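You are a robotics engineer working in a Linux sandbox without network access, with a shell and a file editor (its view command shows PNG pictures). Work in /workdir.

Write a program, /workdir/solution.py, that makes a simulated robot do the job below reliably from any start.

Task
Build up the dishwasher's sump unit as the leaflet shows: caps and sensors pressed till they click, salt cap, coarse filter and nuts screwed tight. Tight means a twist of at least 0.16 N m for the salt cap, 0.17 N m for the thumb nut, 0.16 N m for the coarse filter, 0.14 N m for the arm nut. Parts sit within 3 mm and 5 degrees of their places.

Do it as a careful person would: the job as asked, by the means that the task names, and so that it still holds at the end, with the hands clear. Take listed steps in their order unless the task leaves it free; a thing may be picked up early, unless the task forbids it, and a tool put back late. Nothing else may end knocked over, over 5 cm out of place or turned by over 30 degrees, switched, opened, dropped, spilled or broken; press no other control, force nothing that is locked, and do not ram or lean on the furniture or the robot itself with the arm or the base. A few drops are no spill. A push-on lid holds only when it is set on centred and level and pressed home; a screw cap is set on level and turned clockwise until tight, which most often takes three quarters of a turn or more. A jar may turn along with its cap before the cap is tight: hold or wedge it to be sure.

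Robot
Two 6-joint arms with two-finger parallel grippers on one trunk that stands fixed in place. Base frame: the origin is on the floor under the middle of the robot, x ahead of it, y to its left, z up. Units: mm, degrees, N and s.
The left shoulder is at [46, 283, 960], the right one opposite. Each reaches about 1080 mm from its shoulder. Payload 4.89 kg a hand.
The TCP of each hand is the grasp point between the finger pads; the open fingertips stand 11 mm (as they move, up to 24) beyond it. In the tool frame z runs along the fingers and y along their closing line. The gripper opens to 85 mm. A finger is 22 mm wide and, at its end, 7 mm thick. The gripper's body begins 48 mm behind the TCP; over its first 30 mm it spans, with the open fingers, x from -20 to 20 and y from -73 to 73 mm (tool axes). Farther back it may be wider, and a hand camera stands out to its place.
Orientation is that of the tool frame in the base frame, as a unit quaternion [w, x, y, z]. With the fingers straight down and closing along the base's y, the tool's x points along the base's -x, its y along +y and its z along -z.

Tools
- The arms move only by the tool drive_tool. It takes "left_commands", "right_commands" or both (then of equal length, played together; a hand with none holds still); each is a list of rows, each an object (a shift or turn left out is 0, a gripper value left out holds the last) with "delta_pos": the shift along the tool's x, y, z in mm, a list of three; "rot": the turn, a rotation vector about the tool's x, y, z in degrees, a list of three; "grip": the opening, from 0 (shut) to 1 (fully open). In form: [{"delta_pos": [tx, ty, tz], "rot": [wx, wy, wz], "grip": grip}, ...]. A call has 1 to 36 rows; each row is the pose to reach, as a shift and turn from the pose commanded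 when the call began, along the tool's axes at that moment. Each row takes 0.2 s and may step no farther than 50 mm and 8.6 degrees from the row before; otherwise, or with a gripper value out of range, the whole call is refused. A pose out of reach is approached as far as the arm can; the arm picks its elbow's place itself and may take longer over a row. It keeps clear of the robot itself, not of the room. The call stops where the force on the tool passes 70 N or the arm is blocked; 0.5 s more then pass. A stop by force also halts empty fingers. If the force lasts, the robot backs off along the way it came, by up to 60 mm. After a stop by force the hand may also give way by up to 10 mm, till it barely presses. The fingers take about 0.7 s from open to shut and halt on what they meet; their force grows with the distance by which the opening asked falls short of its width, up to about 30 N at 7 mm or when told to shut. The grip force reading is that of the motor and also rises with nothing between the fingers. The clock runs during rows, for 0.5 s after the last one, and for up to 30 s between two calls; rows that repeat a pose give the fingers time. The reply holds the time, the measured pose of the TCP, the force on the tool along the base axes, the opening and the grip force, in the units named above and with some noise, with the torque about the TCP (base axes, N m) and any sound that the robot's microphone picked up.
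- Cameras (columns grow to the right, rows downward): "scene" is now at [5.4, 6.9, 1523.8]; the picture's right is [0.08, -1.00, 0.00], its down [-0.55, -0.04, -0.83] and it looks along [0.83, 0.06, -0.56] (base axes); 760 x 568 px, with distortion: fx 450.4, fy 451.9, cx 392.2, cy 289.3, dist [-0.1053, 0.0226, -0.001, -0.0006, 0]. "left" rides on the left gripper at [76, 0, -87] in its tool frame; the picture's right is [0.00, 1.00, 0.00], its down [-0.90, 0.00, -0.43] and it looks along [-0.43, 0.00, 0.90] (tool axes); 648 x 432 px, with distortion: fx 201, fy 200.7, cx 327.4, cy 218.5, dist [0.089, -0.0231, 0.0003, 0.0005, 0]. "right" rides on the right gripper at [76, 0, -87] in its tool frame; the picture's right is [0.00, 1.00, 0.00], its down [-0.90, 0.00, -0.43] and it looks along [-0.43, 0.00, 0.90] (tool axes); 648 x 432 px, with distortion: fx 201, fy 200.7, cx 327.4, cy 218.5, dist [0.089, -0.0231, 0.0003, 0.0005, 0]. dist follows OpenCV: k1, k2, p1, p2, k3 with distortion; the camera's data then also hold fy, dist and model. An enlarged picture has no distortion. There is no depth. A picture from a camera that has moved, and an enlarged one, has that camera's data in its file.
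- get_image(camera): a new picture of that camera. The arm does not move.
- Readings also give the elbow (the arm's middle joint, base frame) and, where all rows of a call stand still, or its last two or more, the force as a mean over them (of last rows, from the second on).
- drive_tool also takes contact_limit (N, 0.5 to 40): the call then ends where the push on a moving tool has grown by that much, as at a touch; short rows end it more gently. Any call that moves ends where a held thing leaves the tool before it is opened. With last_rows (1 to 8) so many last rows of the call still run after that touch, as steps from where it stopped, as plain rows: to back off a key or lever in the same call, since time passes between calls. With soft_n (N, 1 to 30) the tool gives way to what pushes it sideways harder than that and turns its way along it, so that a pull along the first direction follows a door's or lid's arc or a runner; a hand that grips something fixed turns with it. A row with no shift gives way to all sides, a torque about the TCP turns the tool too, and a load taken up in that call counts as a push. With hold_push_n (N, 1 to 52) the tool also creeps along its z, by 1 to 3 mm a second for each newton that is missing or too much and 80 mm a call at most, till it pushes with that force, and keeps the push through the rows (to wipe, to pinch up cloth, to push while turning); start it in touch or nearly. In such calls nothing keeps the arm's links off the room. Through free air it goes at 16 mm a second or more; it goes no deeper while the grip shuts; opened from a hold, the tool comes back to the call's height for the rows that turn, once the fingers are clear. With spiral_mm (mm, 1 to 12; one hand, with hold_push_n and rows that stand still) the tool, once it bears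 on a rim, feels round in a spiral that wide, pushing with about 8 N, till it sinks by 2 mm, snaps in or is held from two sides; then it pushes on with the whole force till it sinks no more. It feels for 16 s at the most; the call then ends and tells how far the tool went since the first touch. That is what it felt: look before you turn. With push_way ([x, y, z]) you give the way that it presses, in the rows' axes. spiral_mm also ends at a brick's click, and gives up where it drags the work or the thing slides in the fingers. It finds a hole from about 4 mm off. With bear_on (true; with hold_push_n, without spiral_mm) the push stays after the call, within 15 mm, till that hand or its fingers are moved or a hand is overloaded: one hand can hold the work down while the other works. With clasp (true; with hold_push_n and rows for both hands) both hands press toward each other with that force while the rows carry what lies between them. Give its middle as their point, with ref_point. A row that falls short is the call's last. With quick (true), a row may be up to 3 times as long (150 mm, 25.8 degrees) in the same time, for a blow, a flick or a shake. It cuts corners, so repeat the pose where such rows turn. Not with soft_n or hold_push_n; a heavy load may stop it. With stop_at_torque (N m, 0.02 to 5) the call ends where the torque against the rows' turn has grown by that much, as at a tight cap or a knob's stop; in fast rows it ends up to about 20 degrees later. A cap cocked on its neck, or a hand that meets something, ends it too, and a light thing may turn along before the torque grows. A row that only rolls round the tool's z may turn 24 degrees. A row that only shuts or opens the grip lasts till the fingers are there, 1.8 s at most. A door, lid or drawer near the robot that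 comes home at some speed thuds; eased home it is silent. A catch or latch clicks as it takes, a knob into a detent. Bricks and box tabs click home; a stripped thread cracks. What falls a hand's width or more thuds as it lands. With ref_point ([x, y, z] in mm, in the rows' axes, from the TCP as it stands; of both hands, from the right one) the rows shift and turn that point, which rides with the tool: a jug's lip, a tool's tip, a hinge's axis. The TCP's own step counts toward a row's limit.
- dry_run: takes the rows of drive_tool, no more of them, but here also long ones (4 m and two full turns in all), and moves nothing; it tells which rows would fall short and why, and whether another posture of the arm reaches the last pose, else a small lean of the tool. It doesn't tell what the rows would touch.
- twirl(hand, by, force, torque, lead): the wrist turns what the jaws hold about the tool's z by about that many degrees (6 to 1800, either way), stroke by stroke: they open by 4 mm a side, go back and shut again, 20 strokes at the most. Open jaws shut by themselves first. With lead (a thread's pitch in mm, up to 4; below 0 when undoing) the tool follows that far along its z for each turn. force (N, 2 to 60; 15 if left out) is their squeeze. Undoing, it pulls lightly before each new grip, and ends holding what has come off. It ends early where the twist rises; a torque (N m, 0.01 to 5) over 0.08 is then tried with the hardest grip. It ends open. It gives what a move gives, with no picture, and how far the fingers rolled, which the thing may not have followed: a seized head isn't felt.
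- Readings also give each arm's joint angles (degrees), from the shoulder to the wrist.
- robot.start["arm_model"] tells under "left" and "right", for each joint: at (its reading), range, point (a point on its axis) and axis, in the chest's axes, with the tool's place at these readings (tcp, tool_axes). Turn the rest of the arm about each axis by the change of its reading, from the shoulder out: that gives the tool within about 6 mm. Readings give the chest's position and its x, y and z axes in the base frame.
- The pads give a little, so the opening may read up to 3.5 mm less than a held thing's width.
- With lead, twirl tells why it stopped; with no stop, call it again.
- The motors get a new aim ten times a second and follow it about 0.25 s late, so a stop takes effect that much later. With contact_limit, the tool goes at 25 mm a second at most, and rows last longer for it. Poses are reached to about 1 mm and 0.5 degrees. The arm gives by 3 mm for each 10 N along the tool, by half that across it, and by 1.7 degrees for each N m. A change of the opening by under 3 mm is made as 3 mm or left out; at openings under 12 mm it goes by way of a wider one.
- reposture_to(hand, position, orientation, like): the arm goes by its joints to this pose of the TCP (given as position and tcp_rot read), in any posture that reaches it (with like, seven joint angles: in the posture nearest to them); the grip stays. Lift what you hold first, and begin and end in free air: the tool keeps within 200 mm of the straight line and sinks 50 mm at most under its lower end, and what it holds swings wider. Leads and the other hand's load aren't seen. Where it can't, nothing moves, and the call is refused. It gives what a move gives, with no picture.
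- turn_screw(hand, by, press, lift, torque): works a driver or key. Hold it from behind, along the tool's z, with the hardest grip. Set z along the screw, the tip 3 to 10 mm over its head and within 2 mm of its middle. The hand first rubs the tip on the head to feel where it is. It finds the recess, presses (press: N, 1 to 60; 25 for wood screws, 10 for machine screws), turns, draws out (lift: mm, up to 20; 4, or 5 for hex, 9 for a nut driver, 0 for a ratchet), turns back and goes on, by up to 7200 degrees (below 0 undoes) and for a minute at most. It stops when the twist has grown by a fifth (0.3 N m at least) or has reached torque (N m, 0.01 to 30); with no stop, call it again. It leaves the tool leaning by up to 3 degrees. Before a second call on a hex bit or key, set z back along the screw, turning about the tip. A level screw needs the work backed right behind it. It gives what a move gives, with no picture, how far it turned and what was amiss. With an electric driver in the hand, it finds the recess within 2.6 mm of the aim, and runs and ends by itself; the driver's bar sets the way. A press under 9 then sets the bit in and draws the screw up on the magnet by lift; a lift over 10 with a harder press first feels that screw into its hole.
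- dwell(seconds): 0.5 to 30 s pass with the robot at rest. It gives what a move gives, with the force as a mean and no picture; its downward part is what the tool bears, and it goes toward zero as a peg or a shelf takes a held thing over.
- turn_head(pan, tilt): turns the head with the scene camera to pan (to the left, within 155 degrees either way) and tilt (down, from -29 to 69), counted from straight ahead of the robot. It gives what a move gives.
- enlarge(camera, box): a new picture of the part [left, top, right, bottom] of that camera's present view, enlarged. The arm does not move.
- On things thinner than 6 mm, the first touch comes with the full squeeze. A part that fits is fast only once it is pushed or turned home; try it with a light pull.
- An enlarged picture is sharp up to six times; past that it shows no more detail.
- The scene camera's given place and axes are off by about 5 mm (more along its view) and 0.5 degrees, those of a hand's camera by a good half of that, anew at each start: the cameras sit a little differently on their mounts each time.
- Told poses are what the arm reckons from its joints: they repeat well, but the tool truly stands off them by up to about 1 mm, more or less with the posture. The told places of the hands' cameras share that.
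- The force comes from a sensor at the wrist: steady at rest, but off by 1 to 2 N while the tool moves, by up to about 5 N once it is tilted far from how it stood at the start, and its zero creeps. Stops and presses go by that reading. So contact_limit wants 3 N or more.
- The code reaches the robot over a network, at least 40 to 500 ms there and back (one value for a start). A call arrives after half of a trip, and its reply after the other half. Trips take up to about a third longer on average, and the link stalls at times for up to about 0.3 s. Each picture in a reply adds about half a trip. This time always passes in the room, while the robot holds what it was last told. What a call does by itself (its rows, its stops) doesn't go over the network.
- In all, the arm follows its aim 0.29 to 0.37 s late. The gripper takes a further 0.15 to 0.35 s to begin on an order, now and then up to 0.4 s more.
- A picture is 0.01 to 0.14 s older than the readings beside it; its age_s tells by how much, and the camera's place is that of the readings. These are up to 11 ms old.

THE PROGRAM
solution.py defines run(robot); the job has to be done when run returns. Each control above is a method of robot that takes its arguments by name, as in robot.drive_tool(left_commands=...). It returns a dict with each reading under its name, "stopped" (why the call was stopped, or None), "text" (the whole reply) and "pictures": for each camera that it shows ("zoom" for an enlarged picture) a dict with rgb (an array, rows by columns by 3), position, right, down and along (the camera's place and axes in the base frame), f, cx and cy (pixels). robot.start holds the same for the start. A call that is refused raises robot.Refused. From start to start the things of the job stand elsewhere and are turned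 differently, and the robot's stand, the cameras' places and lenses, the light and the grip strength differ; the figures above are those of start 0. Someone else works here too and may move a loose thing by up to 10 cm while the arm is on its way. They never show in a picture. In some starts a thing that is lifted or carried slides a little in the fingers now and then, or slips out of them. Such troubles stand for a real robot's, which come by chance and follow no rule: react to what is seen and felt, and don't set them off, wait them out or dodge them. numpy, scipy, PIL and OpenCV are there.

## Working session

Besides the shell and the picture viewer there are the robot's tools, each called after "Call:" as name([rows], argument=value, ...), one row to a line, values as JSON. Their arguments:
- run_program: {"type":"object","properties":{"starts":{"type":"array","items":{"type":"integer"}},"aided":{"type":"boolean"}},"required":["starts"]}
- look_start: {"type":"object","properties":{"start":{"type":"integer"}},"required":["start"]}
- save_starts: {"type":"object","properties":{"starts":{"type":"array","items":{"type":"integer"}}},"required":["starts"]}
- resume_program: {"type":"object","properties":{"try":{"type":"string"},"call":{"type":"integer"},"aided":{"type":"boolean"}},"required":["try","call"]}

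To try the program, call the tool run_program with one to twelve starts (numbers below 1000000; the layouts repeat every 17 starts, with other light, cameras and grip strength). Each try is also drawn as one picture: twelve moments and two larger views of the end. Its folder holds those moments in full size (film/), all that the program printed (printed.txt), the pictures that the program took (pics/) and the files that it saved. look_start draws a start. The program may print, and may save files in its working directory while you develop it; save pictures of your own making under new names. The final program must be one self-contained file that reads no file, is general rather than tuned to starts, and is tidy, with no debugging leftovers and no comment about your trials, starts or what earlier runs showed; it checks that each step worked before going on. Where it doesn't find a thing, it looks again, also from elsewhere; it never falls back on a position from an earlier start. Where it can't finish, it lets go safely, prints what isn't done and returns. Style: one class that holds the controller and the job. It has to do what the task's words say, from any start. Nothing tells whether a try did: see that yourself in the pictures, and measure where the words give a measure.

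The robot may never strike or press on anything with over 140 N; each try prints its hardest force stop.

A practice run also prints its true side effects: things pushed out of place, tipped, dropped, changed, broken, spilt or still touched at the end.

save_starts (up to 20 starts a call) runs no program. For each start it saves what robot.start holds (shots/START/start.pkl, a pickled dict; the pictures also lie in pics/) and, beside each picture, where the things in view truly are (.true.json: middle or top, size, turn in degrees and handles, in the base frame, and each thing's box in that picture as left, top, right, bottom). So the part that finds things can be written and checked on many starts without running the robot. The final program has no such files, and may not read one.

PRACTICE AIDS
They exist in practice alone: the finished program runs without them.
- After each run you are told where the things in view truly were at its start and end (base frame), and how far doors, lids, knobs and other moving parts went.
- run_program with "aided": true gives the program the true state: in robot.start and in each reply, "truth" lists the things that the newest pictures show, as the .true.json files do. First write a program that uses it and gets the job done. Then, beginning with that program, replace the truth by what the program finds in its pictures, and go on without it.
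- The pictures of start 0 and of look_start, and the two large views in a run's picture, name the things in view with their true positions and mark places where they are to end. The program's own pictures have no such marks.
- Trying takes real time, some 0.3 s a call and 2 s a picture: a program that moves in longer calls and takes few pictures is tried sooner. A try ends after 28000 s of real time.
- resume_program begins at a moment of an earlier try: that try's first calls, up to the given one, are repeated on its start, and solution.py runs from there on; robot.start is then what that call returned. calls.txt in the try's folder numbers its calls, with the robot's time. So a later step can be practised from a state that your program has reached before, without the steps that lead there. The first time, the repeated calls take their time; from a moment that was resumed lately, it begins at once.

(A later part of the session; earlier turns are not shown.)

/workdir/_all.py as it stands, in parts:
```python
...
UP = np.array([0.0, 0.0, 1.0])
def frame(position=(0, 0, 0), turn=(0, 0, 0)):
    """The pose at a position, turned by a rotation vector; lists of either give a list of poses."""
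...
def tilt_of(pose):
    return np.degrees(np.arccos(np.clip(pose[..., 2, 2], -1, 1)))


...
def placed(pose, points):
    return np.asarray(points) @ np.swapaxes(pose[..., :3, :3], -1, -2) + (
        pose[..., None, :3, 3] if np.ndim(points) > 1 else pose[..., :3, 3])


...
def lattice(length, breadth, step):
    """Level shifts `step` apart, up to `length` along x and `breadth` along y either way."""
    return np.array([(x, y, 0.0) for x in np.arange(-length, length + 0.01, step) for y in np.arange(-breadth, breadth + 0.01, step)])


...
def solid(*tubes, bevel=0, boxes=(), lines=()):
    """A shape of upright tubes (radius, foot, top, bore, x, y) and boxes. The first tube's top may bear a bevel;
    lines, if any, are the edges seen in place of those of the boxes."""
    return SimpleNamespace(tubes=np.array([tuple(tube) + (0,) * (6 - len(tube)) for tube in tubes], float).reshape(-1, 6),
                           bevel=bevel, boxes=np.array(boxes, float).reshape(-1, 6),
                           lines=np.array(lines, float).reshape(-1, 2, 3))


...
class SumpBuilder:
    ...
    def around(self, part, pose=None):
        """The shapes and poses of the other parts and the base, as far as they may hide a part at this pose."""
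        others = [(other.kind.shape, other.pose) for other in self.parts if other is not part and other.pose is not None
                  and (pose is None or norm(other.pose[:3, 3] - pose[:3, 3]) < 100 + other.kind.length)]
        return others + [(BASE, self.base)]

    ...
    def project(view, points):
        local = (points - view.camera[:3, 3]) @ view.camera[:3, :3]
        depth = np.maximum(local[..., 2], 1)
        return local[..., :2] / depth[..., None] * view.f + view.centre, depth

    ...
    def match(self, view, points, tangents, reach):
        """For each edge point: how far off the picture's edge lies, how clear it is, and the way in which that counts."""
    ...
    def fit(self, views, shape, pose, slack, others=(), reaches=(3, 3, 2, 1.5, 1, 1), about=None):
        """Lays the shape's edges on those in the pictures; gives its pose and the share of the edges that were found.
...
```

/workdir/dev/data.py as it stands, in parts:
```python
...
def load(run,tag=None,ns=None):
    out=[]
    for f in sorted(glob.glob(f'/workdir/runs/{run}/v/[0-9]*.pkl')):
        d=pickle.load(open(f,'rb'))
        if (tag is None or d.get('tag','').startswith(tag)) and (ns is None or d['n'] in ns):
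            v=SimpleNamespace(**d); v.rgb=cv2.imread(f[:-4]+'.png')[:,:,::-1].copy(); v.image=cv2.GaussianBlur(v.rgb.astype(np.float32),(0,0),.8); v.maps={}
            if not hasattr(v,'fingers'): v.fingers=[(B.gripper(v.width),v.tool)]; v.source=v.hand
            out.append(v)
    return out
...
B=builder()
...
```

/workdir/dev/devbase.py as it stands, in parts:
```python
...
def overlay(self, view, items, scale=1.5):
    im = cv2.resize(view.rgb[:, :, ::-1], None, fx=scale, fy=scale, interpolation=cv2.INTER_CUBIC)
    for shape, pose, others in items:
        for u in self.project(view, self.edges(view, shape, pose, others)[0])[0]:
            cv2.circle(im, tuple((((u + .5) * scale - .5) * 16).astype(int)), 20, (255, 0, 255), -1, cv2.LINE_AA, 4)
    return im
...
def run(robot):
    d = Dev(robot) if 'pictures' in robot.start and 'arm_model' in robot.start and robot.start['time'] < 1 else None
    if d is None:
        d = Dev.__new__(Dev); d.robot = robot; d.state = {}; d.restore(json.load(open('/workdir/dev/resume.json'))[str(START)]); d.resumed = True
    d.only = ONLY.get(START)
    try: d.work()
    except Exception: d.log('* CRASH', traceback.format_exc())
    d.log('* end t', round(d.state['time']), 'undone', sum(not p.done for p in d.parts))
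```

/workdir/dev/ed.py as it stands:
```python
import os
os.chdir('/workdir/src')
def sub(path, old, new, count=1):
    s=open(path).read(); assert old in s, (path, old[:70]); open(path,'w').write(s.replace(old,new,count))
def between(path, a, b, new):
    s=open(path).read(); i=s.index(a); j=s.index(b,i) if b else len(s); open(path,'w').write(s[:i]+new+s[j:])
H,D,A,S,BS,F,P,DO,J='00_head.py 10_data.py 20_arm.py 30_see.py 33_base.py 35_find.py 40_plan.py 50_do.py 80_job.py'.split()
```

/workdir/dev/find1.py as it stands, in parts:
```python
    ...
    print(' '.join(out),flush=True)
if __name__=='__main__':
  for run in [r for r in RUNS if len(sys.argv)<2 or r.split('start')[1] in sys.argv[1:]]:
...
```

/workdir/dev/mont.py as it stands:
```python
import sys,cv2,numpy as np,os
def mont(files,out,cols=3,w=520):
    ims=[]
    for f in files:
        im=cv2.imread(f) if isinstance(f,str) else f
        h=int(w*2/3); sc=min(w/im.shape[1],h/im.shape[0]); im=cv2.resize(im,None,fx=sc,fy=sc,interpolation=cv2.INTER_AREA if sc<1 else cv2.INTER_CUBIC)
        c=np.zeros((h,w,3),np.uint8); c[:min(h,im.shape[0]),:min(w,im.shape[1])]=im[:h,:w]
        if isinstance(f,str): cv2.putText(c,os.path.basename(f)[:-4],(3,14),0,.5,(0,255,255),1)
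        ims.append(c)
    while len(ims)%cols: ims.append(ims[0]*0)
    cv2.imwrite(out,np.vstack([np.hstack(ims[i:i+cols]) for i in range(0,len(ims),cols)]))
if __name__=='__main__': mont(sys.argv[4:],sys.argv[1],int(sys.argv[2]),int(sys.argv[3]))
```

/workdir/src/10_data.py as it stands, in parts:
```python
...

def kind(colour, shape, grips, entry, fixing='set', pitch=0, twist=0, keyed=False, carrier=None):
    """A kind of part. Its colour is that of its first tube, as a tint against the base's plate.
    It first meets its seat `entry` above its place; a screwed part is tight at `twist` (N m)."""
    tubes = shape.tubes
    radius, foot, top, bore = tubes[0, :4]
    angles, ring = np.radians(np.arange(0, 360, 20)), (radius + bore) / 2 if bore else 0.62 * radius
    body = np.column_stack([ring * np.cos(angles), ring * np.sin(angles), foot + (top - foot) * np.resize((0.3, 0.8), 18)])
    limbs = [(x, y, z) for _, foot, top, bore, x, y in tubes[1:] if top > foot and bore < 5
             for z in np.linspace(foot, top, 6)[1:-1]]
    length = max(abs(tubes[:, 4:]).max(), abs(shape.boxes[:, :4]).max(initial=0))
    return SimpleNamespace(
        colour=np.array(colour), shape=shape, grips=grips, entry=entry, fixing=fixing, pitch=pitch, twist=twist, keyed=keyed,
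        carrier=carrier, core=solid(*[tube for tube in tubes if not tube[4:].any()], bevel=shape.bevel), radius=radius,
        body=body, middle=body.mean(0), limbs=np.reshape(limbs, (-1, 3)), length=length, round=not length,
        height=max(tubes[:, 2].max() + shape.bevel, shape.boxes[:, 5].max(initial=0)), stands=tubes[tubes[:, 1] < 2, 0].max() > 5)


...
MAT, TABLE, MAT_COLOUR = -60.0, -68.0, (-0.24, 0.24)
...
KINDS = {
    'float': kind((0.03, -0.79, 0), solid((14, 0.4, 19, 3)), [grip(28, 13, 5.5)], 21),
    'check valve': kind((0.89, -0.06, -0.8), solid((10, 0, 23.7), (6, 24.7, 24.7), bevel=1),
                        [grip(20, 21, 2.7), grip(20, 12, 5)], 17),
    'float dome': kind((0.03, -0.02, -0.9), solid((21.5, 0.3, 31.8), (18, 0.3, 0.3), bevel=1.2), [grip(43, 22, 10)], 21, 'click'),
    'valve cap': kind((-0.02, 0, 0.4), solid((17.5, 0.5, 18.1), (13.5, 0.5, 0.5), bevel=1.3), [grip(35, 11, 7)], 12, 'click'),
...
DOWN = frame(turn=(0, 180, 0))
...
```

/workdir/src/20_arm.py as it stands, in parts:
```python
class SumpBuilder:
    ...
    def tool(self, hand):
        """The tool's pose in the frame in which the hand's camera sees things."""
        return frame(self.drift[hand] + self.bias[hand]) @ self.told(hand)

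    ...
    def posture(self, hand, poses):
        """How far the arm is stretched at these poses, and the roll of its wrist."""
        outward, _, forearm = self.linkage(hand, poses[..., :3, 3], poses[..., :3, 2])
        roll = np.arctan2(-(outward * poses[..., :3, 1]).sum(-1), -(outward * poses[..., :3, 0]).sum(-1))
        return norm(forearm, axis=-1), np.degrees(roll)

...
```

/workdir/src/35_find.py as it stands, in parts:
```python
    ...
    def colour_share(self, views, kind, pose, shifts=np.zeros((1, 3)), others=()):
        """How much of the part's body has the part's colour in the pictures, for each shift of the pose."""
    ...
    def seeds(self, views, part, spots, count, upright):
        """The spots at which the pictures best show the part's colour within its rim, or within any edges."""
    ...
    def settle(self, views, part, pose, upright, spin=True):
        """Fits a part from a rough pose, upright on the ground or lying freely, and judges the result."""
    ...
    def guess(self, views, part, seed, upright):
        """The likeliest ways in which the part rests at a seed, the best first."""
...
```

View /tmp/m.png

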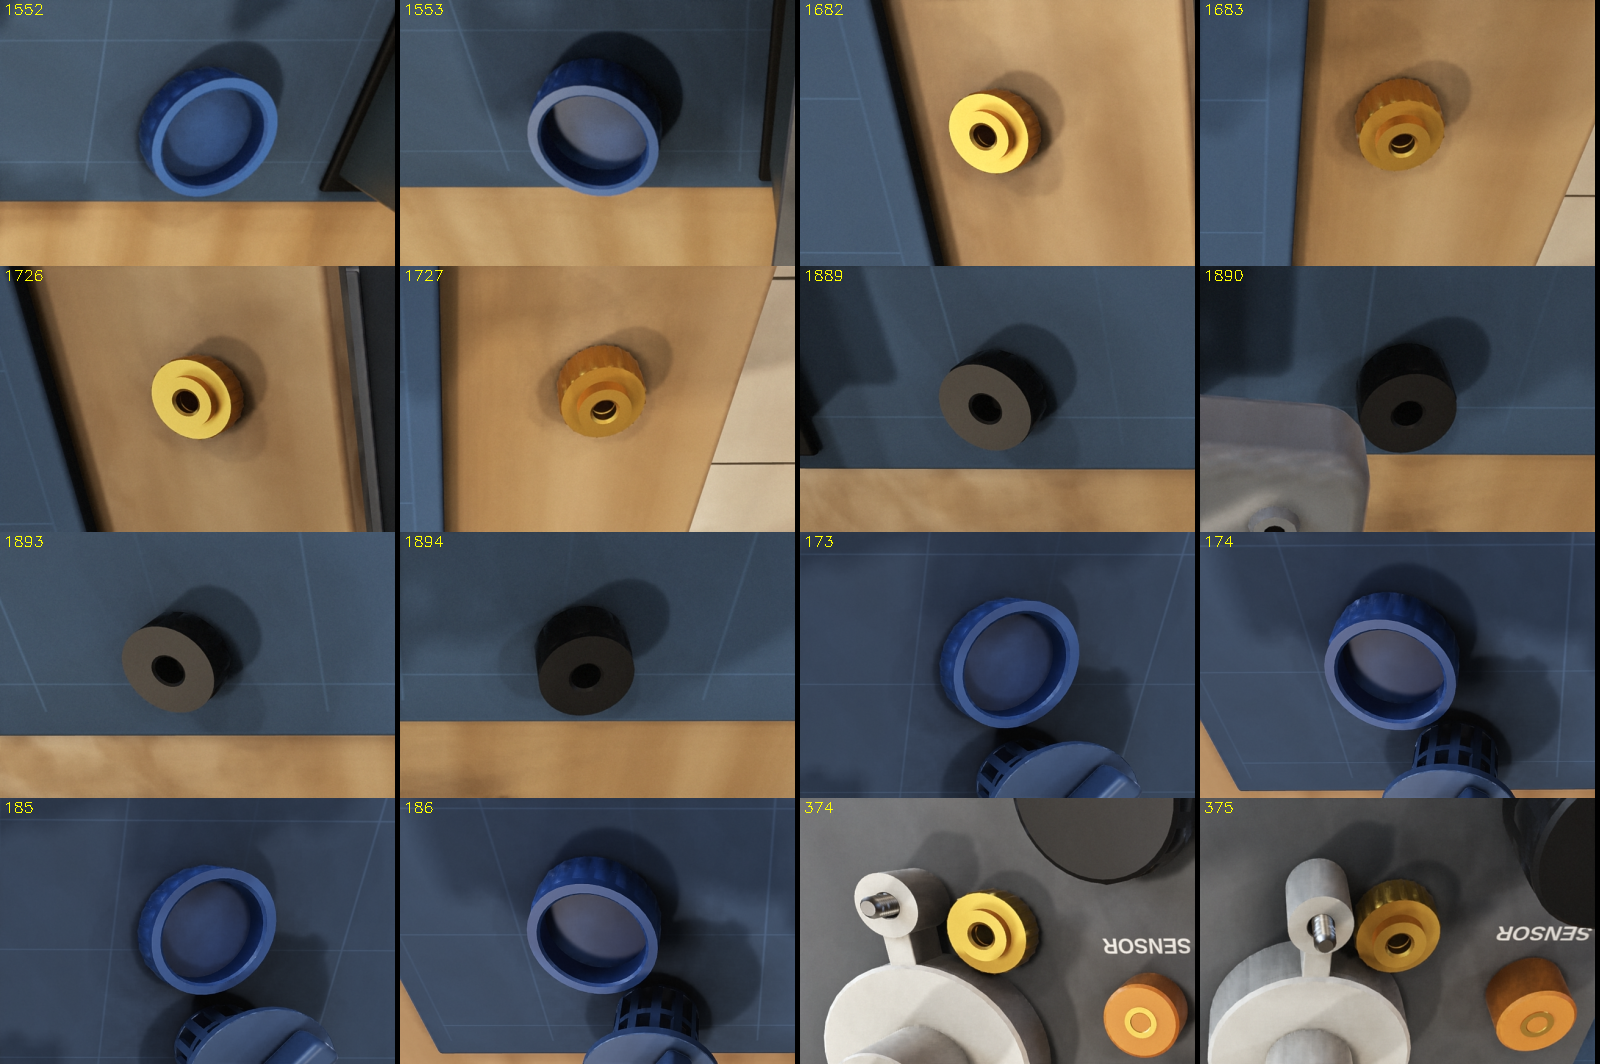

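```bash
cd /workdir; export OMP_NUM_THREADS=1; grep -nE '^#33(1[2-9]|2[0-3]) ' runs/018_start32/log.txt | cut -c1-420; K='^(4|7|15) ' python3 dev/brief.py 018_start22 018_start25 | cut -c1-700; grep -n -B8 'check bearing ring v455' runs/018_start14/log.txt | cut -c1-220
```

```text
2474:#3312 t7823 l9 cont=4 p[889.7  41.7 919.1] F[-3.5, -0.8, 0.5] T0.11 w26.9/41.7 [ 0.5  0.2 10. ] force@6
2476:#3313 t7824 l8 cont=8 p[889.2  41.5 919.3] F[-3.2, -0.6, 1.0] T0.11 w26.9/41.6 [ 0.  -0.  10.2] force@5
2478:#3314 t7842 l3 hold=8 spir=3 p[887.7  39.  918.2] F[-1.7, -2.0, 6.3] T0.08 w26.5/42.3 [-1.4 -2.4  9.1] the left tool went since the first touch: [-1.3, -2.7, -0.4]
2479:#3315 t7844 l2  p[886.6  38.8 925.7] F[-3.9, -0.5, -0.5] T0.07 w26.5/41.5 [-1.1 -0.1 16.6] 
2480:#3316 t7846 l6  p[887.9  40.2 929.8] F[-3.9, -0.3, 0.0] T0.1 w26.0/41.8 [-0.1  1.  20.7] 
2485:#3319 t7848 l1  p[888.9  40.3 928.3] F[-3.2, -0.7, -0.4] T0.09 w26.0/41.7 [-0.2 -1.4 19.7] left hand out of reach, approached as far as the arm can: row 1 (row 1: joint 3 at its end (1 is at the shoulder); short by 6.0 mm and 4.0 degrees)
2488:#3320 t7850 l3  p[887.6  40.8 937.3] F[-3.8, -0.5, -0.8] T0.08 w26.0/41.7 [-1.5 -0.9 28.7] left hand out of reach, approached as far as the arm can: row 2 (row 2: joint 3 at its end (1 is at the shoulder); short by 10.0 mm and 0.0 degrees)
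2491:#3321 t7851 l3  p[885.7  41.3 947.3] F[-3.6, -0.4, -0.6] T0.08 w26.0/41.6 [-3.3 -0.5 38.7] left hand out of reach, approached as far as the arm can: row 2 (row 2: joint 3 at its end (1 is at the shoulder); short by 11.0 mm and 0.0 degrees)
2494:#3322 t7852 l3  p[884.7  42.5 957. ] F[-3.9, -0.5, -1.1] T0.07 w26.0/41.9 [-4.2  0.7 48.5] left hand out of reach, approached as far as the arm can: row 2 (row 2: joint 3 at its end (1 is at the shoulder); short by 11.0 mm and 0.0 degrees)
2498:#3323 t7857 l18  p[ 477.3  468.6 1078.6] F[-3.1, -0.4, -0.4] T0.07 w26.0/41.8 [-413.   427.6  170. ] 
## 018_start22 grip 0 4 heat probe #255 t566: i p(l18 L0 m12) DROP 5/10 [ 61. 112. 45.] c[NONE v120] I(probe v122-124 NONE 0.14) S0(v125-136) cand: cand:probe:49 cpu12 I(probe v138-140 t90.0 0.78) I(probe v142-144 t90.0 0.76) p(l18 L50 m4) M:slip I(probe v148-150 NONE 0.21) S0(v151-162) cand: cand:probe:26 probe:25 cpu15 I(probe v164-166 NONE 0.44) I(probe v168-170 NONE 0.36) S1(v171-182) cand: cand:probe:27 probe:26 cpu17 I(probe v184-186 NONE 0.33) I(probe v188-190 NONE 0.35) S2(v191-202) cand: cand:probe:24 cpu32 I(probe v204-206 NONE 0.42) S0(v207-218) cand: cand:probe:26 probe:25 cpu13 I(probe v220-222 NONE 0.43) I(probe v224-226 NONE 0.44) S1(v227-238) cand: cand:probe:23 cpu16 I(probe
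7 diverter disc #3430 t8111: i p(l16 L0 m11) v0.1 c[-0.2] 
15 spray arm #3868 t8929: i p(l35 L0 m7) v-0.5 c[-0.4] 
## 018_start25 grip 0 4 heat probe #291 t559: i p(l18 L0 m12) v8.8 v1.1 c[1.1] ok c[0.0] 
7 diverter disc #373 t715: i p(l16 L0 m11) DROP 0/14 [-151. 285. 45.] i p(l16 L0 m11) v-0.4 c[0.2] 
15 spray arm #713 t1350: i p(l35 L0 m7) DROP 4/12 [-55. 25. 105.] I(arm v318-320 NONE 0.08) S0(v321-332) cand: cand: i p- p- p- i p- p- p- i p- p- p- i p- p- p- i p- p- p- i p- p- p- i p- p- p- i p- p- p- i p- p- p- i p- p- p- i p- p- p- i p- p- p- i p- p- p- LOST spray arm 
1251-   fit diverter cover v[454] d[-0.24 -0.1   0.  ] r[-0.  0.  0.] s0.43 n316 at [11.8 41.9  0.4] t0.0 y0
1252-   fit bearing ring v[453, 454] d[ 0.57 -0.19 -0.54] r[-0.6 -1.1  0. ] s0.16 n87 at [12.3 41.7 47.4] t1.3 y60
1253-   fit bearing ring v[453, 454] d[ 0.57 -0.19 -0.54] r[-0.6 -1.1  0. ] s0.16 n87 at [12.3 41.7 47.4] t1.3 y60
1254-#1153 t2200 l7  p[855.5 -16.1 969.2] F[1.0, 2.7, -0.4] T-0.13 w84.8/0.1  
1255-   fit base v[455] d[-0.11 -0.31 -0.35] r[-0.  0.  0.] s0.79 n249 at [-0.1 -0.3 -0.3] t0.1 y0
1256-   fit diverter cover v[455] d[-0.42  0.23  0.  ] r[-0. -0.  0.] s0.55 n332 at [11.6 42.2 -0.4] t0.1 y0
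1257-   fit bearing ring v[453, 454, 455] d[0.98 0.36 1.63] r[-0.4 -2.5  0. ] s0.22 n91 at [12.6 42.6 48.8] t2.5 y60
1258-   fit bearing ring v[453, 454, 455] d[0.72 0.26 1.85] r[-0.  -2.3  0. ] s0.23 n92 at [12.3 42.5 49.3] t2.3 y60
1259:* check bearing ring v455 None [12.3 42.5 49.3] t2.3 y60 
```

```bash
cd /workdir; export OMP_NUM_THREADS=1; R=runs/018_start22/v; Q=runs/018_start14/v; S=runs/018_start25/v; python3 dev/mont.py /tmp/m.png 3 520 $Q/453.png $Q/454.png $Q/455.png $R/164.png $R/165.png $R/166.png $S/334.png $S/335.png $S/338.png; grep -E '^\* inspect' runs/018_start25/log.txt | grep 'spray' | head -5;  grep -E '^\* inspect' runs/018_start22/log.txt | grep -E 'v1(42|48|64)-'; grep -n -A12 'inspect spray arm v334' runs/018_start25/log.txt | cut -c1-200
```

```text
* inspect spray arm v313-314 [-154.7   -0.3  -60. ] t0.0 y0 -> [-154.9    0.2  -60. ] t0.0 y0 s0.77/0.73 cpu0
* inspect spray arm v318-320 [-55.1  25.4   0. ] t0.2 y0 -> None s0.08/0.04 cpu5
* inspect spray arm v334-335 [-117.3   14.6  -60. ] t0.0 y2 -> [-116.6   15.2  -60. ] t0.0 y2 s0.67/0.66 cpu0
* inspect spray arm v337-338 [-116.6   15.2  -60. ] t0.0 y2 -> [-116.6   15.6  -60. ] t0.0 y2 s0.65/0.65 cpu0
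* inspect spray arm v340-341 [-116.6   15.6  -60. ] t0.0 y2 -> [-116.5   15.2  -60. ] t0.0 y2 s0.66/0.66 cpu0
* inspect heat probe v142-144 [106.1  78.7   9.2] t90.0 y6 -> [106.1  78.8   9.1] t90.0 y-10 s0.76/0.46 cpu3
* inspect heat probe v148-150 [106.9  79.7 -60. ] t89.9 y-10 -> None s0.21/0.12 cpu2
* inspect heat probe v164-166 [ 68.  103.5  -9. ] t29.3 y-1 -> None s0.44/0.43 cpu3
840:* inspect spray arm v334-335 [-117.3   14.6  -60. ] t0.0 y2 -> [-116.6   15.2  -60. ] t0.0 y2 s0.67/0.66 cpu0
841-* plan None 
842-* plan None 
843-* plan None 
844-#760 t1459 l6  p[690.9 138.5 825. ] F[0.5, -0.1, -0.8] T0.02 w36.4/0.1  
845-#761 t1463 l13 cont=6 p[691.1 138.4 784.5] F[0.8, -0.1, -0.5] T0.03 w36.4/0.1  force@13
846-#762 t1465 l5  p[691.2 138.1 834.7] F[0.7, 0.1, -0.6] T0.02 w36.4/0.1  
847-#763 t1467 l5  p[756.6 114.7 889.1] F[0.4, -0.3, -0.3] T0.01 w84.8/0.1  
848-#766 t1471 l5  p[696.9 -28.2 894.8] F[0.8, -1.1, -0.1] T0.1 w84.8/0.1  
849-* inspect spray arm v337-338 [-116.6   15.2  -60. ] t0.0 y2 -> [-116.6   15.6  -60. ] t0.0 y2 s0.65/0.65 cpu0
850-* plan None 
851-* plan None 
852-* plan None 
```

View /tmp/m.png

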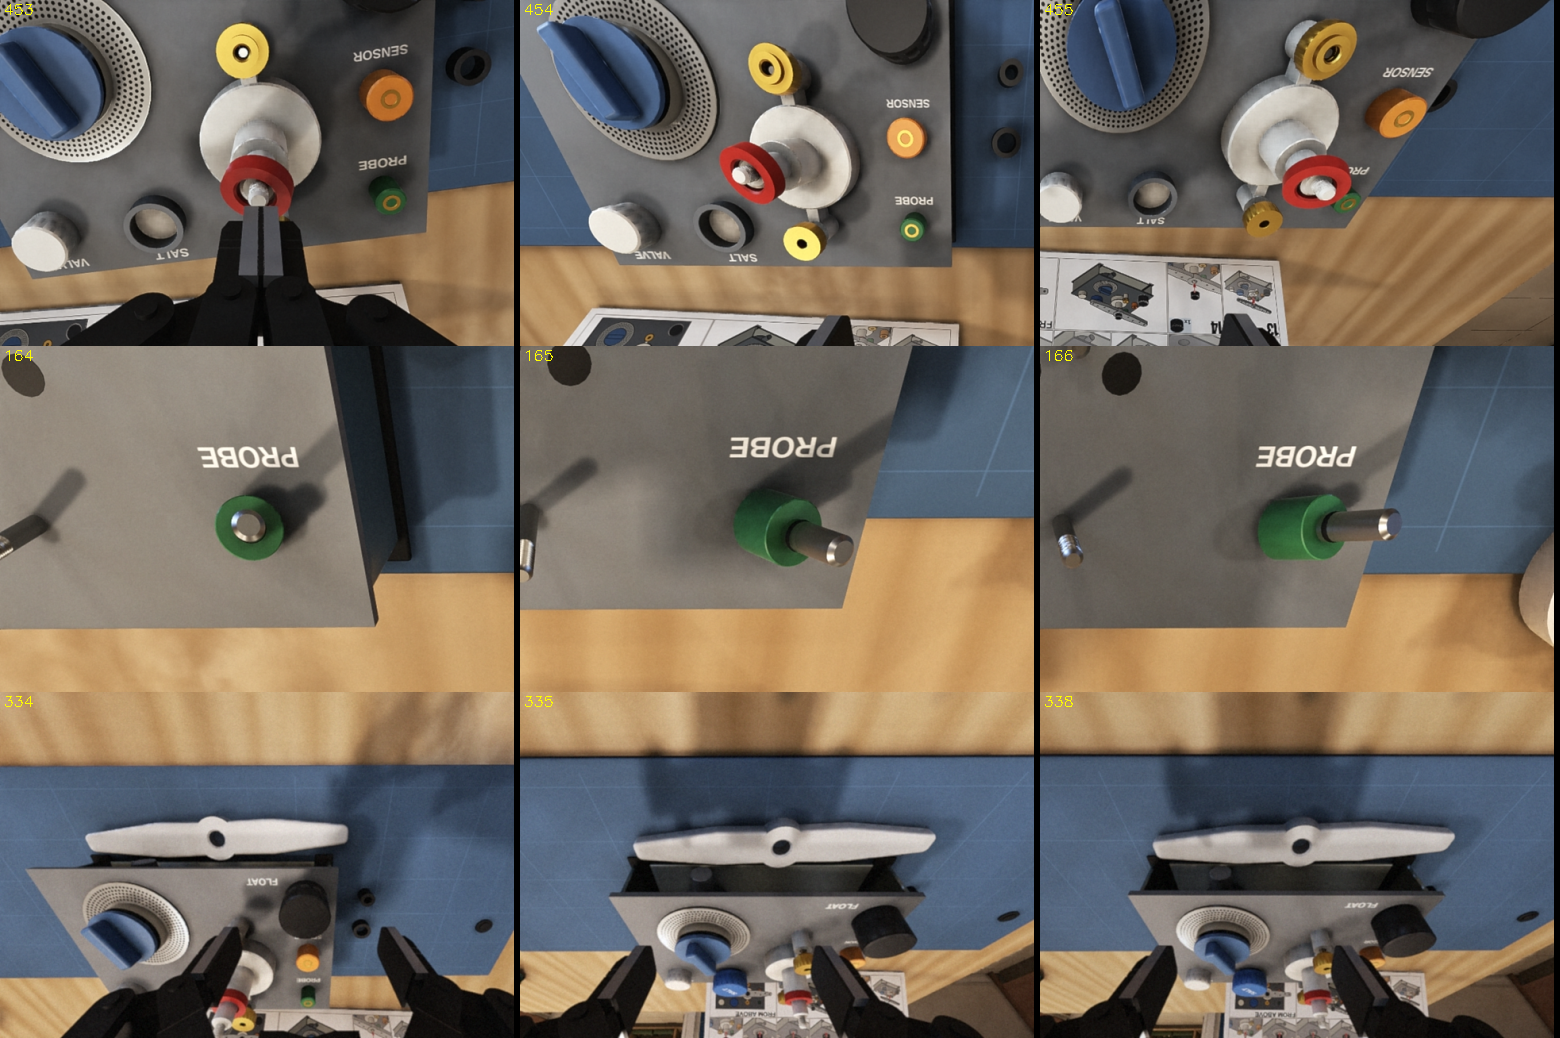

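```bash
cd /workdir; export OMP_NUM_THREADS=1; cat > dev/wayup.py <<'E'
import sys; sys.path.insert(0,'/workdir/dev')
from data import *
import re,collections
def cases(pat):
    for d in sorted(glob.glob('/workdir/runs/'+pat)):
        if not os.path.exists(d+'/log.txt'): continue
        for l in open(d+'/log.txt'):
            m=re.match(r'\* inspect (.*) v(\d+)-(\d+) .* -> (None|\[(.*)\] t([\d.]+) y(-?\d+))',l)
            if m: yield os.path.basename(d),m[1],int(m[2]),int(m[3]),None if m[4]=='None' else (np.array(m[5].split(),float),float(m[6]),float(m[7]))
def loadn(run,ns):
    out=[]
    for n in ns:
        f=f'/workdir/runs/{run}/v/{n:03d}.pkl'
        v=SimpleNamespace(**pickle.load(open(f,'rb'))); v.rgb=cv2.imread(f[:-4]+'.png')[:,:,::-1].copy(); v.image=cv2.GaussianBlur(v.rgb.astype(np.float32),(0,0),.8); v.maps={}; out.append(v)
    return out
def setup(v,name):
    B.base,B.bench,B.grey=v.base,v.bench,v.grey
    for p,(n,q,s) in zip(B.parts,v.parts): p.pose,p.on_seat=q,s
    c=[p for p in B.parts if p.name==name and p.pose is not None and not p.on_seat] or [p for p in B.parts if p.name==name]
    ray=lambda p: norm(B.project(v,placed(p.pose,p.kind.middle))[0]-np.array(v.rgb.shape[1::-1])/2) if p.pose is not None else 0
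    return min(c,key=ray)
if __name__=='__main__':
  res=collections.defaultdict(list)
  for pat in ('015_*','016_*','018_*'):
    for run,name,a,b,r in cases(pat):
        k=KINDS[name]
        if r is None or 8<r[1]<172 or len(k.shape.tubes)<2 or k.shape.tubes[1,1]>=2: continue
        vs=loadn(run,range(a,b+1)); part=setup(vs[0],name)
        xy=placed(B.base,r[0])[:2]; low=r[0][2]-k.height*(r[1]>90)
        level=B.base[2,3]+min((0,MAT,TABLE),key=lambda l:abs(l-low))
        st=frame((*xy,level)); ov=B.settle(vs,part,st@frame(UP*k.height)@DOWN,True,False)
        rad,foot=k.shape.tubes[1,:2]
        s=B.fit(vs,solid((rad,foot,foot)),ov.pose,np.zeros(6),B.around(part,st),(1.2,))[1]
        res[name].append((round(s,2),run[4:].replace('start','')+'/'+str(a),int(r[1]>90)))
  for n,l in res.items():
    l.sort(reverse=True); print(n,len(l),' '.join(f'{s}:{w}{"*"*f}' for s,w,f in l[:34] if s>.2), '| flagged low', [(s,w) for s,w,f in l if f and s<=.2], 'next',[s for s,_,_ in l if s<=.2][:3])
E
python3 dev/wayup.py
```

```text
float dome 21  | flagged low [] next [np.float64(0.18), np.float64(0.17), np.float64(0.16)]
valve cap 27 0.63:7/133* 0.61:7/141* | flagged low [] next [np.float64(0.07), np.float64(0.07), np.float64(0.07)]
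soil sensor 26  | flagged low [] next [np.float64(0.13), np.float64(0.11), np.float64(0.11)]
salt cap 50 0.55:32/1596* 0.55:14/283 0.54:14/295 0.54:14/197 0.52:14/301 0.51:32/1572* 0.51:14/289 0.5:32/1600* 0.5:32/1592* 0.5:32/1568* 0.5:14/265 0.5:14/203 0.5:14/191 0.5:14/173 0.49:32/1584* 0.49:32/1580* 0.49:32/1560* 0.48:32/1588* 0.48:14/185 0.47:32/1576* 0.47:14/237 0.46:32/1556* 0.46:32/1552* 0.45:14/277 0.44:32/1548* 0.44:14/253 0.42:32/1564* 0.4:14/241 | flagged low [] next [np.float64(0.13), np.float64(0.11), np.float64(0.11)]
thumb nut 61 0.69:14/374 0.67:14/377 0.57:32/1678* 0.56:32/1726 0.55:32/1706* 0.55:32/1682* 0.54:32/1702* 0.5:14/380 0.48:14/384 0.46:32/1730 0.29:15/236 0.28:15/239 | flagged low [] next [np.float64(0.15), np.float64(0.13), np.float64(0.12)]
coarse filter 34 0.24:24/31 | flagged low [] next [np.float64(0.19), np.float64(0.18), np.float64(0.18)]
arm nut 26 0.36:32/1905 0.34:32/1893 0.33:32/1889* 0.28:32/1923 0.27:32/1911 | flagged low [] next [np.float64(0.17), np.float64(0.15), np.float64(0.14)]
heat probe 12 0.43:9/130 0.42:32/100 0.42:23/99 0.41:29/92 0.41:22/114 0.41:18/80 0.4:33/72 0.4:15/104 0.39:25/137 0.38:13/98 0.34:11/69 0.32:62/68 | flagged low [] next []
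```

```bash
cd /workdir; export OMP_NUM_THREADS=1; cat > /tmp/w2.py <<'E'
import sys; sys.path.insert(0,'/workdir/dev')
from wayup import *
for run,name,a,b,rads in (('018_start32','arm nut',1889,1891,np.arange(3,6.1,.3)),('018_start32','arm nut',1911,1912,np.arange(3,6.1,.3)),('018_start14','salt cap',173,175,np.arange(18,22,.4)),('018_start7','valve cap',133,135,np.arange(12,16,.4)),('018_start15','thumb nut',236,237,np.arange(6,9,.3)),('018_start14','thumb nut',374,375,np.arange(6,9,.3))):
    r=[c for c in cases(run) if c[2]==a][0]; k=KINDS[name]; vs=loadn(run,range(a,r[3]+1)); r=r[4]; part=setup(vs[0],name)
    xy=placed(B.base,r[0])[:2]; low=r[0][2]-k.height*(r[1]>90)
    level=B.base[2,3]+min((0,MAT,TABLE),key=lambda l:abs(l-low))
    st=frame((*xy,level)); ov=B.settle(vs,part,st@frame(UP*k.height)@DOWN,True,False); fr=B.settle(vs,part,ov.pose,False,False)
    foot=k.shape.tubes[1,1]
    print(run,name,r,round(ov.score,2),round(fr.score,2),(inv(B.base)@ov.pose)[:3,3],(inv(B.base)@fr.pose)[:3,3],tilt_of(fr.pose).round(1)); print('   ',' '.join(f'{rad:.1f}:{B.fit(vs,solid((rad,foot,foot)),ov.pose,np.zeros(6),B.around(part,st),(1.2,))[1]:.2f}' for rad in rads))
E
python3 /tmp/w2.py; python3 dev/mont.py /tmp/m.png 3 400 runs/018_start15/v/{236,237,239}.png runs/018_start7/v/{133,134}.png runs/018_start32/v/1911.png
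```

```text
018_start32 arm nut (array([ 75.5, 212.9, -42.1]), 179.3, -152.0) 0.69 0.68 [ 75.67 212.91 -42.4 ] [ 75.54 212.92 -42.12] 179.3
    3.0:0.18 3.3:0.24 3.6:0.36 3.9:0.45 4.2:0.52 4.5:0.40 4.8:0.58 5.1:0.74 5.4:0.62 5.7:0.35 6.0:0.13
018_start32 arm nut (array([ 19.4, 265.9, -60. ]), 0.0, 0.0) 0.59 0.6 [ 19.65 266.   -42.4 ] [ 19.58 265.99 -42.29] 179.8
    3.0:0.33 3.3:0.27 3.6:0.30 3.9:0.38 4.2:0.49 4.5:0.46 4.8:0.59 5.1:0.74 5.4:0.66 5.7:0.46 6.0:0.25
018_start14 salt cap (array([  24.7, -316. ,  -60. ]), 0.0, -0.0) 0.64 0.64 [  24.4  -315.92  -40.  ] [  24.42 -315.94  -40.07] 179.5
    18.0:0.18 18.4:0.23 18.8:0.42 19.2:0.67 19.6:0.59 20.0:0.47 20.4:0.83 20.8:0.74 21.2:0.32 21.6:0.08
018_start7 valve cap (array([ -19.6, -190.9,  -40.4]), 179.7, 180.0) 0.48 0.45 [ -19.54 -190.91  -40.6 ] [ -19.6  -190.89  -40.35] 179.8
    12.0:0.24 12.4:0.18 12.8:0.25 13.2:0.48 13.6:0.66 14.0:0.62 14.4:0.52 14.8:0.75 15.2:0.57 15.6:0.25
018_start15 thumb nut (array([  7.6, 288.9, -64.3]), 1.3, 0.0) 0.23 0.27 [  7.18 288.99 -52.9 ] [  7.09 288.63 -54.51] 173.2
    6.0:0.31 6.3:0.33 6.6:0.36 6.9:0.34 7.2:0.28 7.5:0.29 7.8:0.29 8.1:0.26 8.4:0.28 8.7:0.28
018_start14 thumb nut (array([-27.6,  65.2,  -4.1]), 1.6, -0.0) 0.62 0.62 [-27.61  65.26  15.1 ] [-27.71  65.23  15.19] 179.3
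    6.0:0.05 6.3:0.05 6.6:0.12 6.9:0.30 7.2:0.55 7.5:0.69 7.8:0.57 8.1:0.35 8.4:0.19 8.7:0.24
```

View /tmp/m.png

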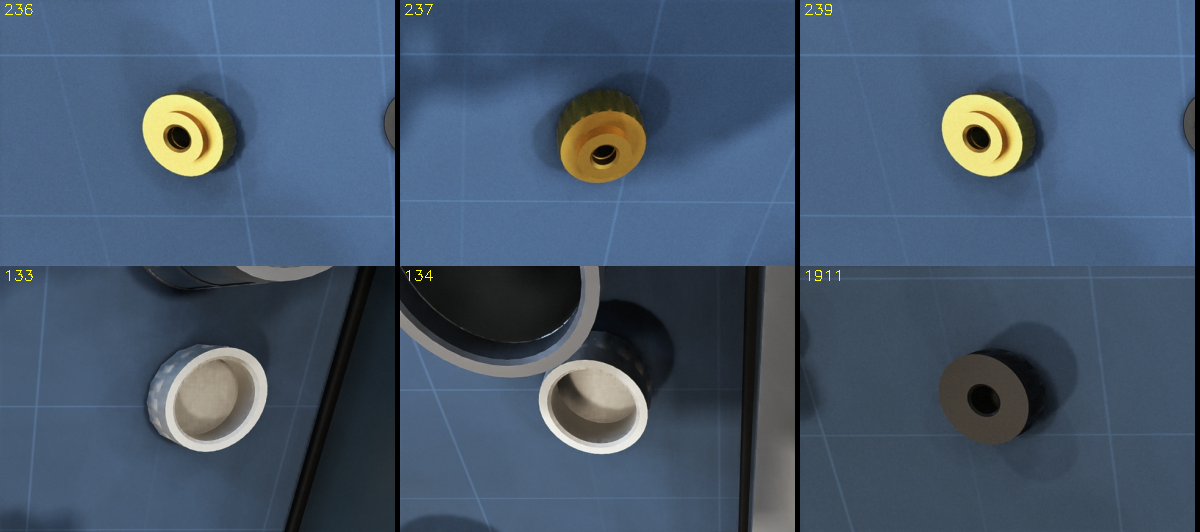

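```bash
cd /workdir; export OMP_NUM_THREADS=1; cat > /tmp/w3.py <<'E'
import sys; sys.path.insert(0,'/workdir/dev')
from wayup import *
vs=loadn('018_start22',range(151,163)); setup(vs[-1],'float'); part=B.parts[4]; part.pose=None
rel=lambda p:((inv(B.base)@p)[:3,3].round(1),tilt_of(p).round())
spots = placed(B.bench, lattice(190, 520, 3) + (-50, 0, 0))
for up in (True,False):
  for s in B.seeds(vs,part,spots,4,up):
    g=B.guess(vs,part,s,False); print(up,placed(inv(B.base),s).round(),[(rel(m.pose),round(m.score,2),round(m.weight,1)) for m in g[:3]])
true=B.base@frame((56,116,40.2))@DOWN
for V in (vs,loadn('018_start22',(164,165,166))):
    m=B.settle(V,part,true,False); print('true',rel(m.pose),m.score,m.weight,B.colour_share(V,part.kind,m.pose), B.fit(V,part.kind.shape,m.pose,np.zeros(6),(),(1,))[1])
    g=B.guess(V,part,placed(true,part.kind.middle),False);print([(rel(m.pose),round(m.score,2),round(m.weight,1)) for m in g[:3]])
mont([overlay(v,[(part.kind.shape,m.pose)]) for v in V],'/tmp/m.png',3,500)
E
python3 /tmp/w3.py
```

```text
True [ 45. 119.  39.] [((array([ 68. , 103.5,  -9.1]), np.float64(29.0)), np.float64(0.26), np.float64(0.1)), ((array([58.2, 98.8, -3.4]), np.float64(30.0)), np.float64(0.2), np.float64(-0.5)), ((array([ 62.7, 107. ,  -5.9]), np.float64(24.0)), np.float64(0.19), np.float64(-0.6))]
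True [42. 80. 39.] [((array([57.6, 88.4,  2.1]), np.float64(19.0)), np.float64(0.07), np.float64(-2.7)), ((array([ 58.5, 105.1,   1.1]), np.float64(28.0)), np.float64(0.06), np.float64(-2.8)), ((array([ 66.2, 108.9,   2.6]), np.float64(45.0)), np.float64(0.06), np.float64(-2.8))]
True [ 123. -478.  -21.] [((array([ 113.8, -472.6,  -62.3]), np.float64(43.0)), np.float64(0.08), np.float64(-2.6)), ((array([ 113.9, -466.6,  -59.1]), np.float64(42.0)), np.float64(0.06), np.float64(-2.7)), ((array([ 121.5, -498.6,  -66.2]), np.float64(44.0)), np.float64(0.07), np.float64(-2.8))]
False [ 135. -478.  -29.] [((array([ 141.8, -445.1,  -51. ]), np.float64(90.0)), np.float64(0.1), np.float64(-2.1)), ((array([ 142.1, -475.7,  -68. ]), np.float64(1.0)), np.float64(0.1), np.float64(-2.4)), ((array([ 168.8, -472.6,  -58.7]), np.float64(44.0)), np.float64(0.07), np.float64(-2.8))]
False [ 138. -496.  -51.] [((array([ 149.9, -467.1,  -40.5]), np.float64(105.0)), np.float64(0.11), np.float64(-2.0)), ((array([ 137.9, -492.2,  -20.1]), np.float64(176.0)), np.float64(0.07), np.float64(-2.5)), ((array([ 150. , -519.6,  -59.7]), np.float64(78.0)), np.float64(0.08), np.float64(-2.7))]
False [ 117. -481.  -29.] [((array([ 128.6, -475.4,  -63.8]), np.float64(3.0)), np.float64(0.09), np.float64(-2.6)), ((array([ 136.4, -482.9,  -68.1]), np.float64(17.0)), np.float64(0.06), np.float64(-2.9)), ((array([ 143.9, -481.8,  -58.6]), np.float64(29.0)), np.float64(0.06), np.float64(-2.9))]
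False [ 138. -514.  -29.] [((array([ 169.7, -521.4,  -57.3]), np.float64(45.0)), np.float64(0.03), np.float64(-1.9)), ((array([ 126.1, -515.3,  -57.2]), np.float64(42.0)), np.float64(0.03), np.float64(-2.2)), ((array([ 159.8, -490.6,  -44.3]), np.float64(107.0)), np.float64(0.08), np.float64(-2.3))]
true (array([ 54.5, 114.3,  41.8]), np.float64(174.0)) 0.21346447176384495 -0.49827817248003975 [0.42] 0.26600844237309196
[((array([ 34.3, 118.1,  -6.9]), np.float64(69.0)), np.float64(0.33), np.float64(0.9)), ((array([ 60.7, 140.5,  16.4]), np.float64(111.0)), np.float64(0.16), np.float64(-1.3)), ((array([ 34.5, 120.7,  -6.2]), np.float64(56.0)), np.float64(0.15), np.float64(-1.4))]
true (array([ 54.2, 116.6,  41.8]), np.float64(174.0)) 0.2935623549858576 0.6748651015272084 [0.4] 0.32116759837142894
[((array([ 61.7, 141.2,   0.6]), np.float64(72.0)), np.float64(0.33), np.float64(1.5)), ((array([ 78.3, 137.7,  -0.5]), np.float64(75.0)), np.float64(0.31), np.float64(1.0)), ((array([ 61.6, 143. ,   4.8]), np.float64(89.0)), np.float64(0.28), np.float64(0.5))]
```

View /tmp/m.png

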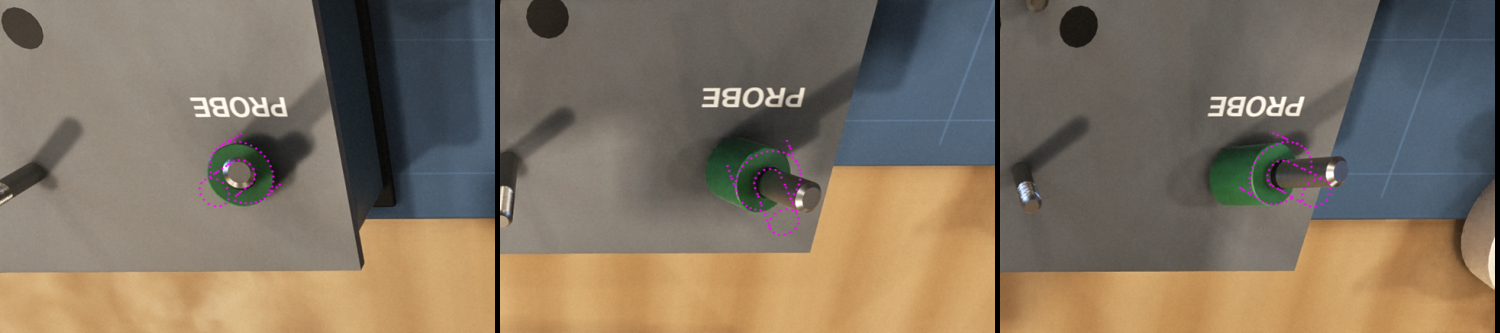

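```bash
cd /workdir; export OMP_NUM_THREADS=1; cat > /tmp/w4.py <<'E'
import sys; sys.path.insert(0,'/workdir/dev')
from wayup import *
for n in range(1912,1935):
    f=f'/workdir/runs/018_start32/v/{n}.pkl'
    if os.path.exists(f):
        v=SimpleNamespace(**pickle.load(open(f,'rb'))); print(n,v.call,v.tag,v.tool[:3,3].round(),(180-tilt_of(v.tool)).round(1),v.tool[:3,2].round(2),np.round(B.posture(v.source,v.tool)))
E
python3 /tmp/w4.py; grep -h 'out of reach' runs/01[5678]_*/log.txt | grep '^#' | cut -c1-60,100-260 | head -20; sed -n 2480,2486p runs/018_start32/log.txt | cut -c1-200; grep -c . runs/018_start32/calls.txt; sed -n 3316,3321p runs/018_start32/calls.txt | cut -c1-300
```

```text
1912 3251 inspect arm nut [818. 222. 870.] 54.9 [ 0.82 -0.   -0.58] [521.   4.]
1913 3253 inspect arm nut [827. 167. 878.] 50.2 [ 0.77 -0.   -0.64] [555.   7.]
1914 3255  [897. 265. 827.] 10.1 [ 0.17 -0.   -0.98] [705.   2.]
1915 3259  [898. 265. 776.] 10.1 [ 0.17 -0.   -0.98] [702.   2.]
1916 3262  [889.  42. 928.] 10.2 [ 0.16 -0.07 -0.98] [782.  -4.]
1917 3263  [889.  43. 928.] 10.2 [ 0.16 -0.07 -0.98] [782.  -4.]
1918 3269  [888.  42. 928.] 10.2 [ 0.16 -0.07 -0.98] [782.  -4.]
1919 3270  [888.  42. 928.] 10.2 [ 0.16 -0.07 -0.98] [782.  -4.]
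1920 3277  [888.  39. 929.] 10.0 [ 0.16 -0.06 -0.98] [784.  -4.]
1921 3278  [888.  39. 929.] 10.0 [ 0.16 -0.06 -0.98] [784.  -4.]
1922 3290 inspect arm nut [943. 365. 890.] 0.2 [ 0. -0. -1.] [793.  -5.]
1923 3291 inspect arm nut [943. 365. 890.] 0.2 [ 0. -0. -1.] [793.  -5.]
1924 3293 inspect arm nut [817. 222. 869.] 55.2 [ 0.82 -0.   -0.57] [521.   4.]
1925 3295  [896. 265. 827.] 10.1 [ 0.17  0.   -0.98] [704.   2.]
1926 3299  [897. 265. 777.] 10.0 [ 0.17  0.   -0.98] [702.   2.]
1927 3302  [890.  43. 930.] 4.2 [ 0.07 -0.03 -1.  ] [810.  -4.]
1928 3303  [890.  43. 930.] 4.2 [ 0.07 -0.03 -1.  ] [810.  -4.]
1929 3309  [890.  42. 930.] 4.0 [ 0.07 -0.02 -1.  ] [812.  -4.]
1930 3310  [890.  42. 930.] 4.0 [ 0.07 -0.02 -1.  ] [812.  -4.]
1931 3317  [889.  40. 930.] 3.9 [ 0.06 -0.03 -1.  ] [812.  -4.]
1932 3318  [889.  40. 930.] 3.9 [ 0.06 -0.03 -1.  ] [812.  -4.]
#3319 t7848 l1  p[888.9  40.3 928.3] F[-3.2, -0.7, -0.4] T0.d out of reach, approached as far as the arm can: row 1 (row 1: joint 3 at its end (1 is at the shoulder); short by 6.0 mm and 4.0 degrees)
#3320 t7850 l3  p[887.6  40.8 937.3] F[-3.8, -0.5, -0.8] T0.d out of reach, approached as far as the arm can: row 2 (row 2: joint 3 at its end (1 is at the shoulder); short by 10.0 mm and 0.0 degrees)
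#3321 t7851 l3  p[885.7  41.3 947.3] F[-3.6, -0.4, -0.6] T0.d out of reach, approached as far as the arm can: row 2 (row 2: joint 3 at its end (1 is at the shoulder); short by 11.0 mm and 0.0 degrees)
#3322 t7852 l3  p[884.7  42.5 957. ] F[-3.9, -0.5, -1.1] T0.d out of reach, approached as far as the arm can: row 2 (row 2: joint 3 at its end (1 is at the shoulder); short by 11.0 mm and 0.0 degrees)
#3316 t7846 l6  p[887.9  40.2 929.8] F[-3.9, -0.3, 0.0] T0.1 w26.0/41.8 [-0.1  1.  20.7] 
   fit arm nut v[1931] d[ 0.53 -0.04  0.19] r[ 0.  -0.1 -0. ] s0.58 n67 at [10.9 39.8 92.3] t0.2 y-20
   fit arm nut v[1931] d[-0.64  0.04  0.35] r[-0.  -5.3 -0. ] s0.73 n66 at [11.2 39.7 92.8] t5.2 y-20
   fit base v[1932] d[0.05 0.03 0.01] r[-0. -0.  0.] s0.82 n36 at [0.1 0.  0. ] t0.0 y0
   fit diverter cover v[1932] d[-0.14 -0.5   0.  ] r[-0.  0.  0.] s0.62 n122 at [11.9 41.5  0. ] t0.0 y0
#3319 t7848 l1  p[888.9  40.3 928.3] F[-3.2, -0.7, -0.4] T0.09 w26.0/41.7 [-0.2 -1.4 19.7] left hand out of reach, approached as far as the arm can: row 1 (row 1: joint 3 at its end (1 is at the shoul
*  ! 3319 left hand out of reach, approached as far as the arm can: row 1 (row 1: joint 3 at its end (1 is at the shoulder); short by 6.0 mm and 4.0 degrees)
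3323
3316 7845.7 s drive_tool
3317 7846.0 s enlarge
3318 7846.6 s enlarge
3319 7848.2 s drive_tool
3320 7849.7 s drive_tool
3321 7851.1 s drive_tool
```

```bash
cd /workdir; export OMP_NUM_THREADS=1; cat > /tmp/e.py <<'E'
exec(open('/workdir/dev/ed.py').read())
sub(H,'''def kind(colour, shape, grips, entry, fixing='set', pitch=0, twist=0, keyed=False, carrier=None):
    """A kind of part. Its colour is that of its first tube, as a tint against the base's plate.
    It first meets its seat `entry` above its place; a screwed part is tight at `twist` (N m)."""''',
'''def kind(colour, shape, grips, entry, fixing='set', pitch=0, twist=0, keyed=False, carrier=None, underside=0):
    """A kind of part. Its colour is that of its first tube, as a tint against the base's plate.
    It first meets its seat `entry` above its place; a screwed part is tight at `twist` (N m).
    `underside` is the radius of a rim that shows only when the part stands on its head."""''') if 'def kind' in open(H).read() else None
E
grep -n "def kind" src/*; grep -n "KINDS = " src/*; cat src/10_data.py | head -5
```

```text
src/10_data.py:7:def kind(colour, shape, grips, entry, fixing='set', pitch=0, twist=0, keyed=False, carrier=None):
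src/10_data.py:37:KINDS = {
def grip(width, height, depth, key=None, aside=0):
    """A way to hold a part: across `width` at a `height`, the fingertips up to `depth` past that point.
    `key` is the bearing that the hand must have where the part isn't round there."""
    return SimpleNamespace(width=width, point=np.array([0.0, aside, height]), depth=depth, key=key)
```

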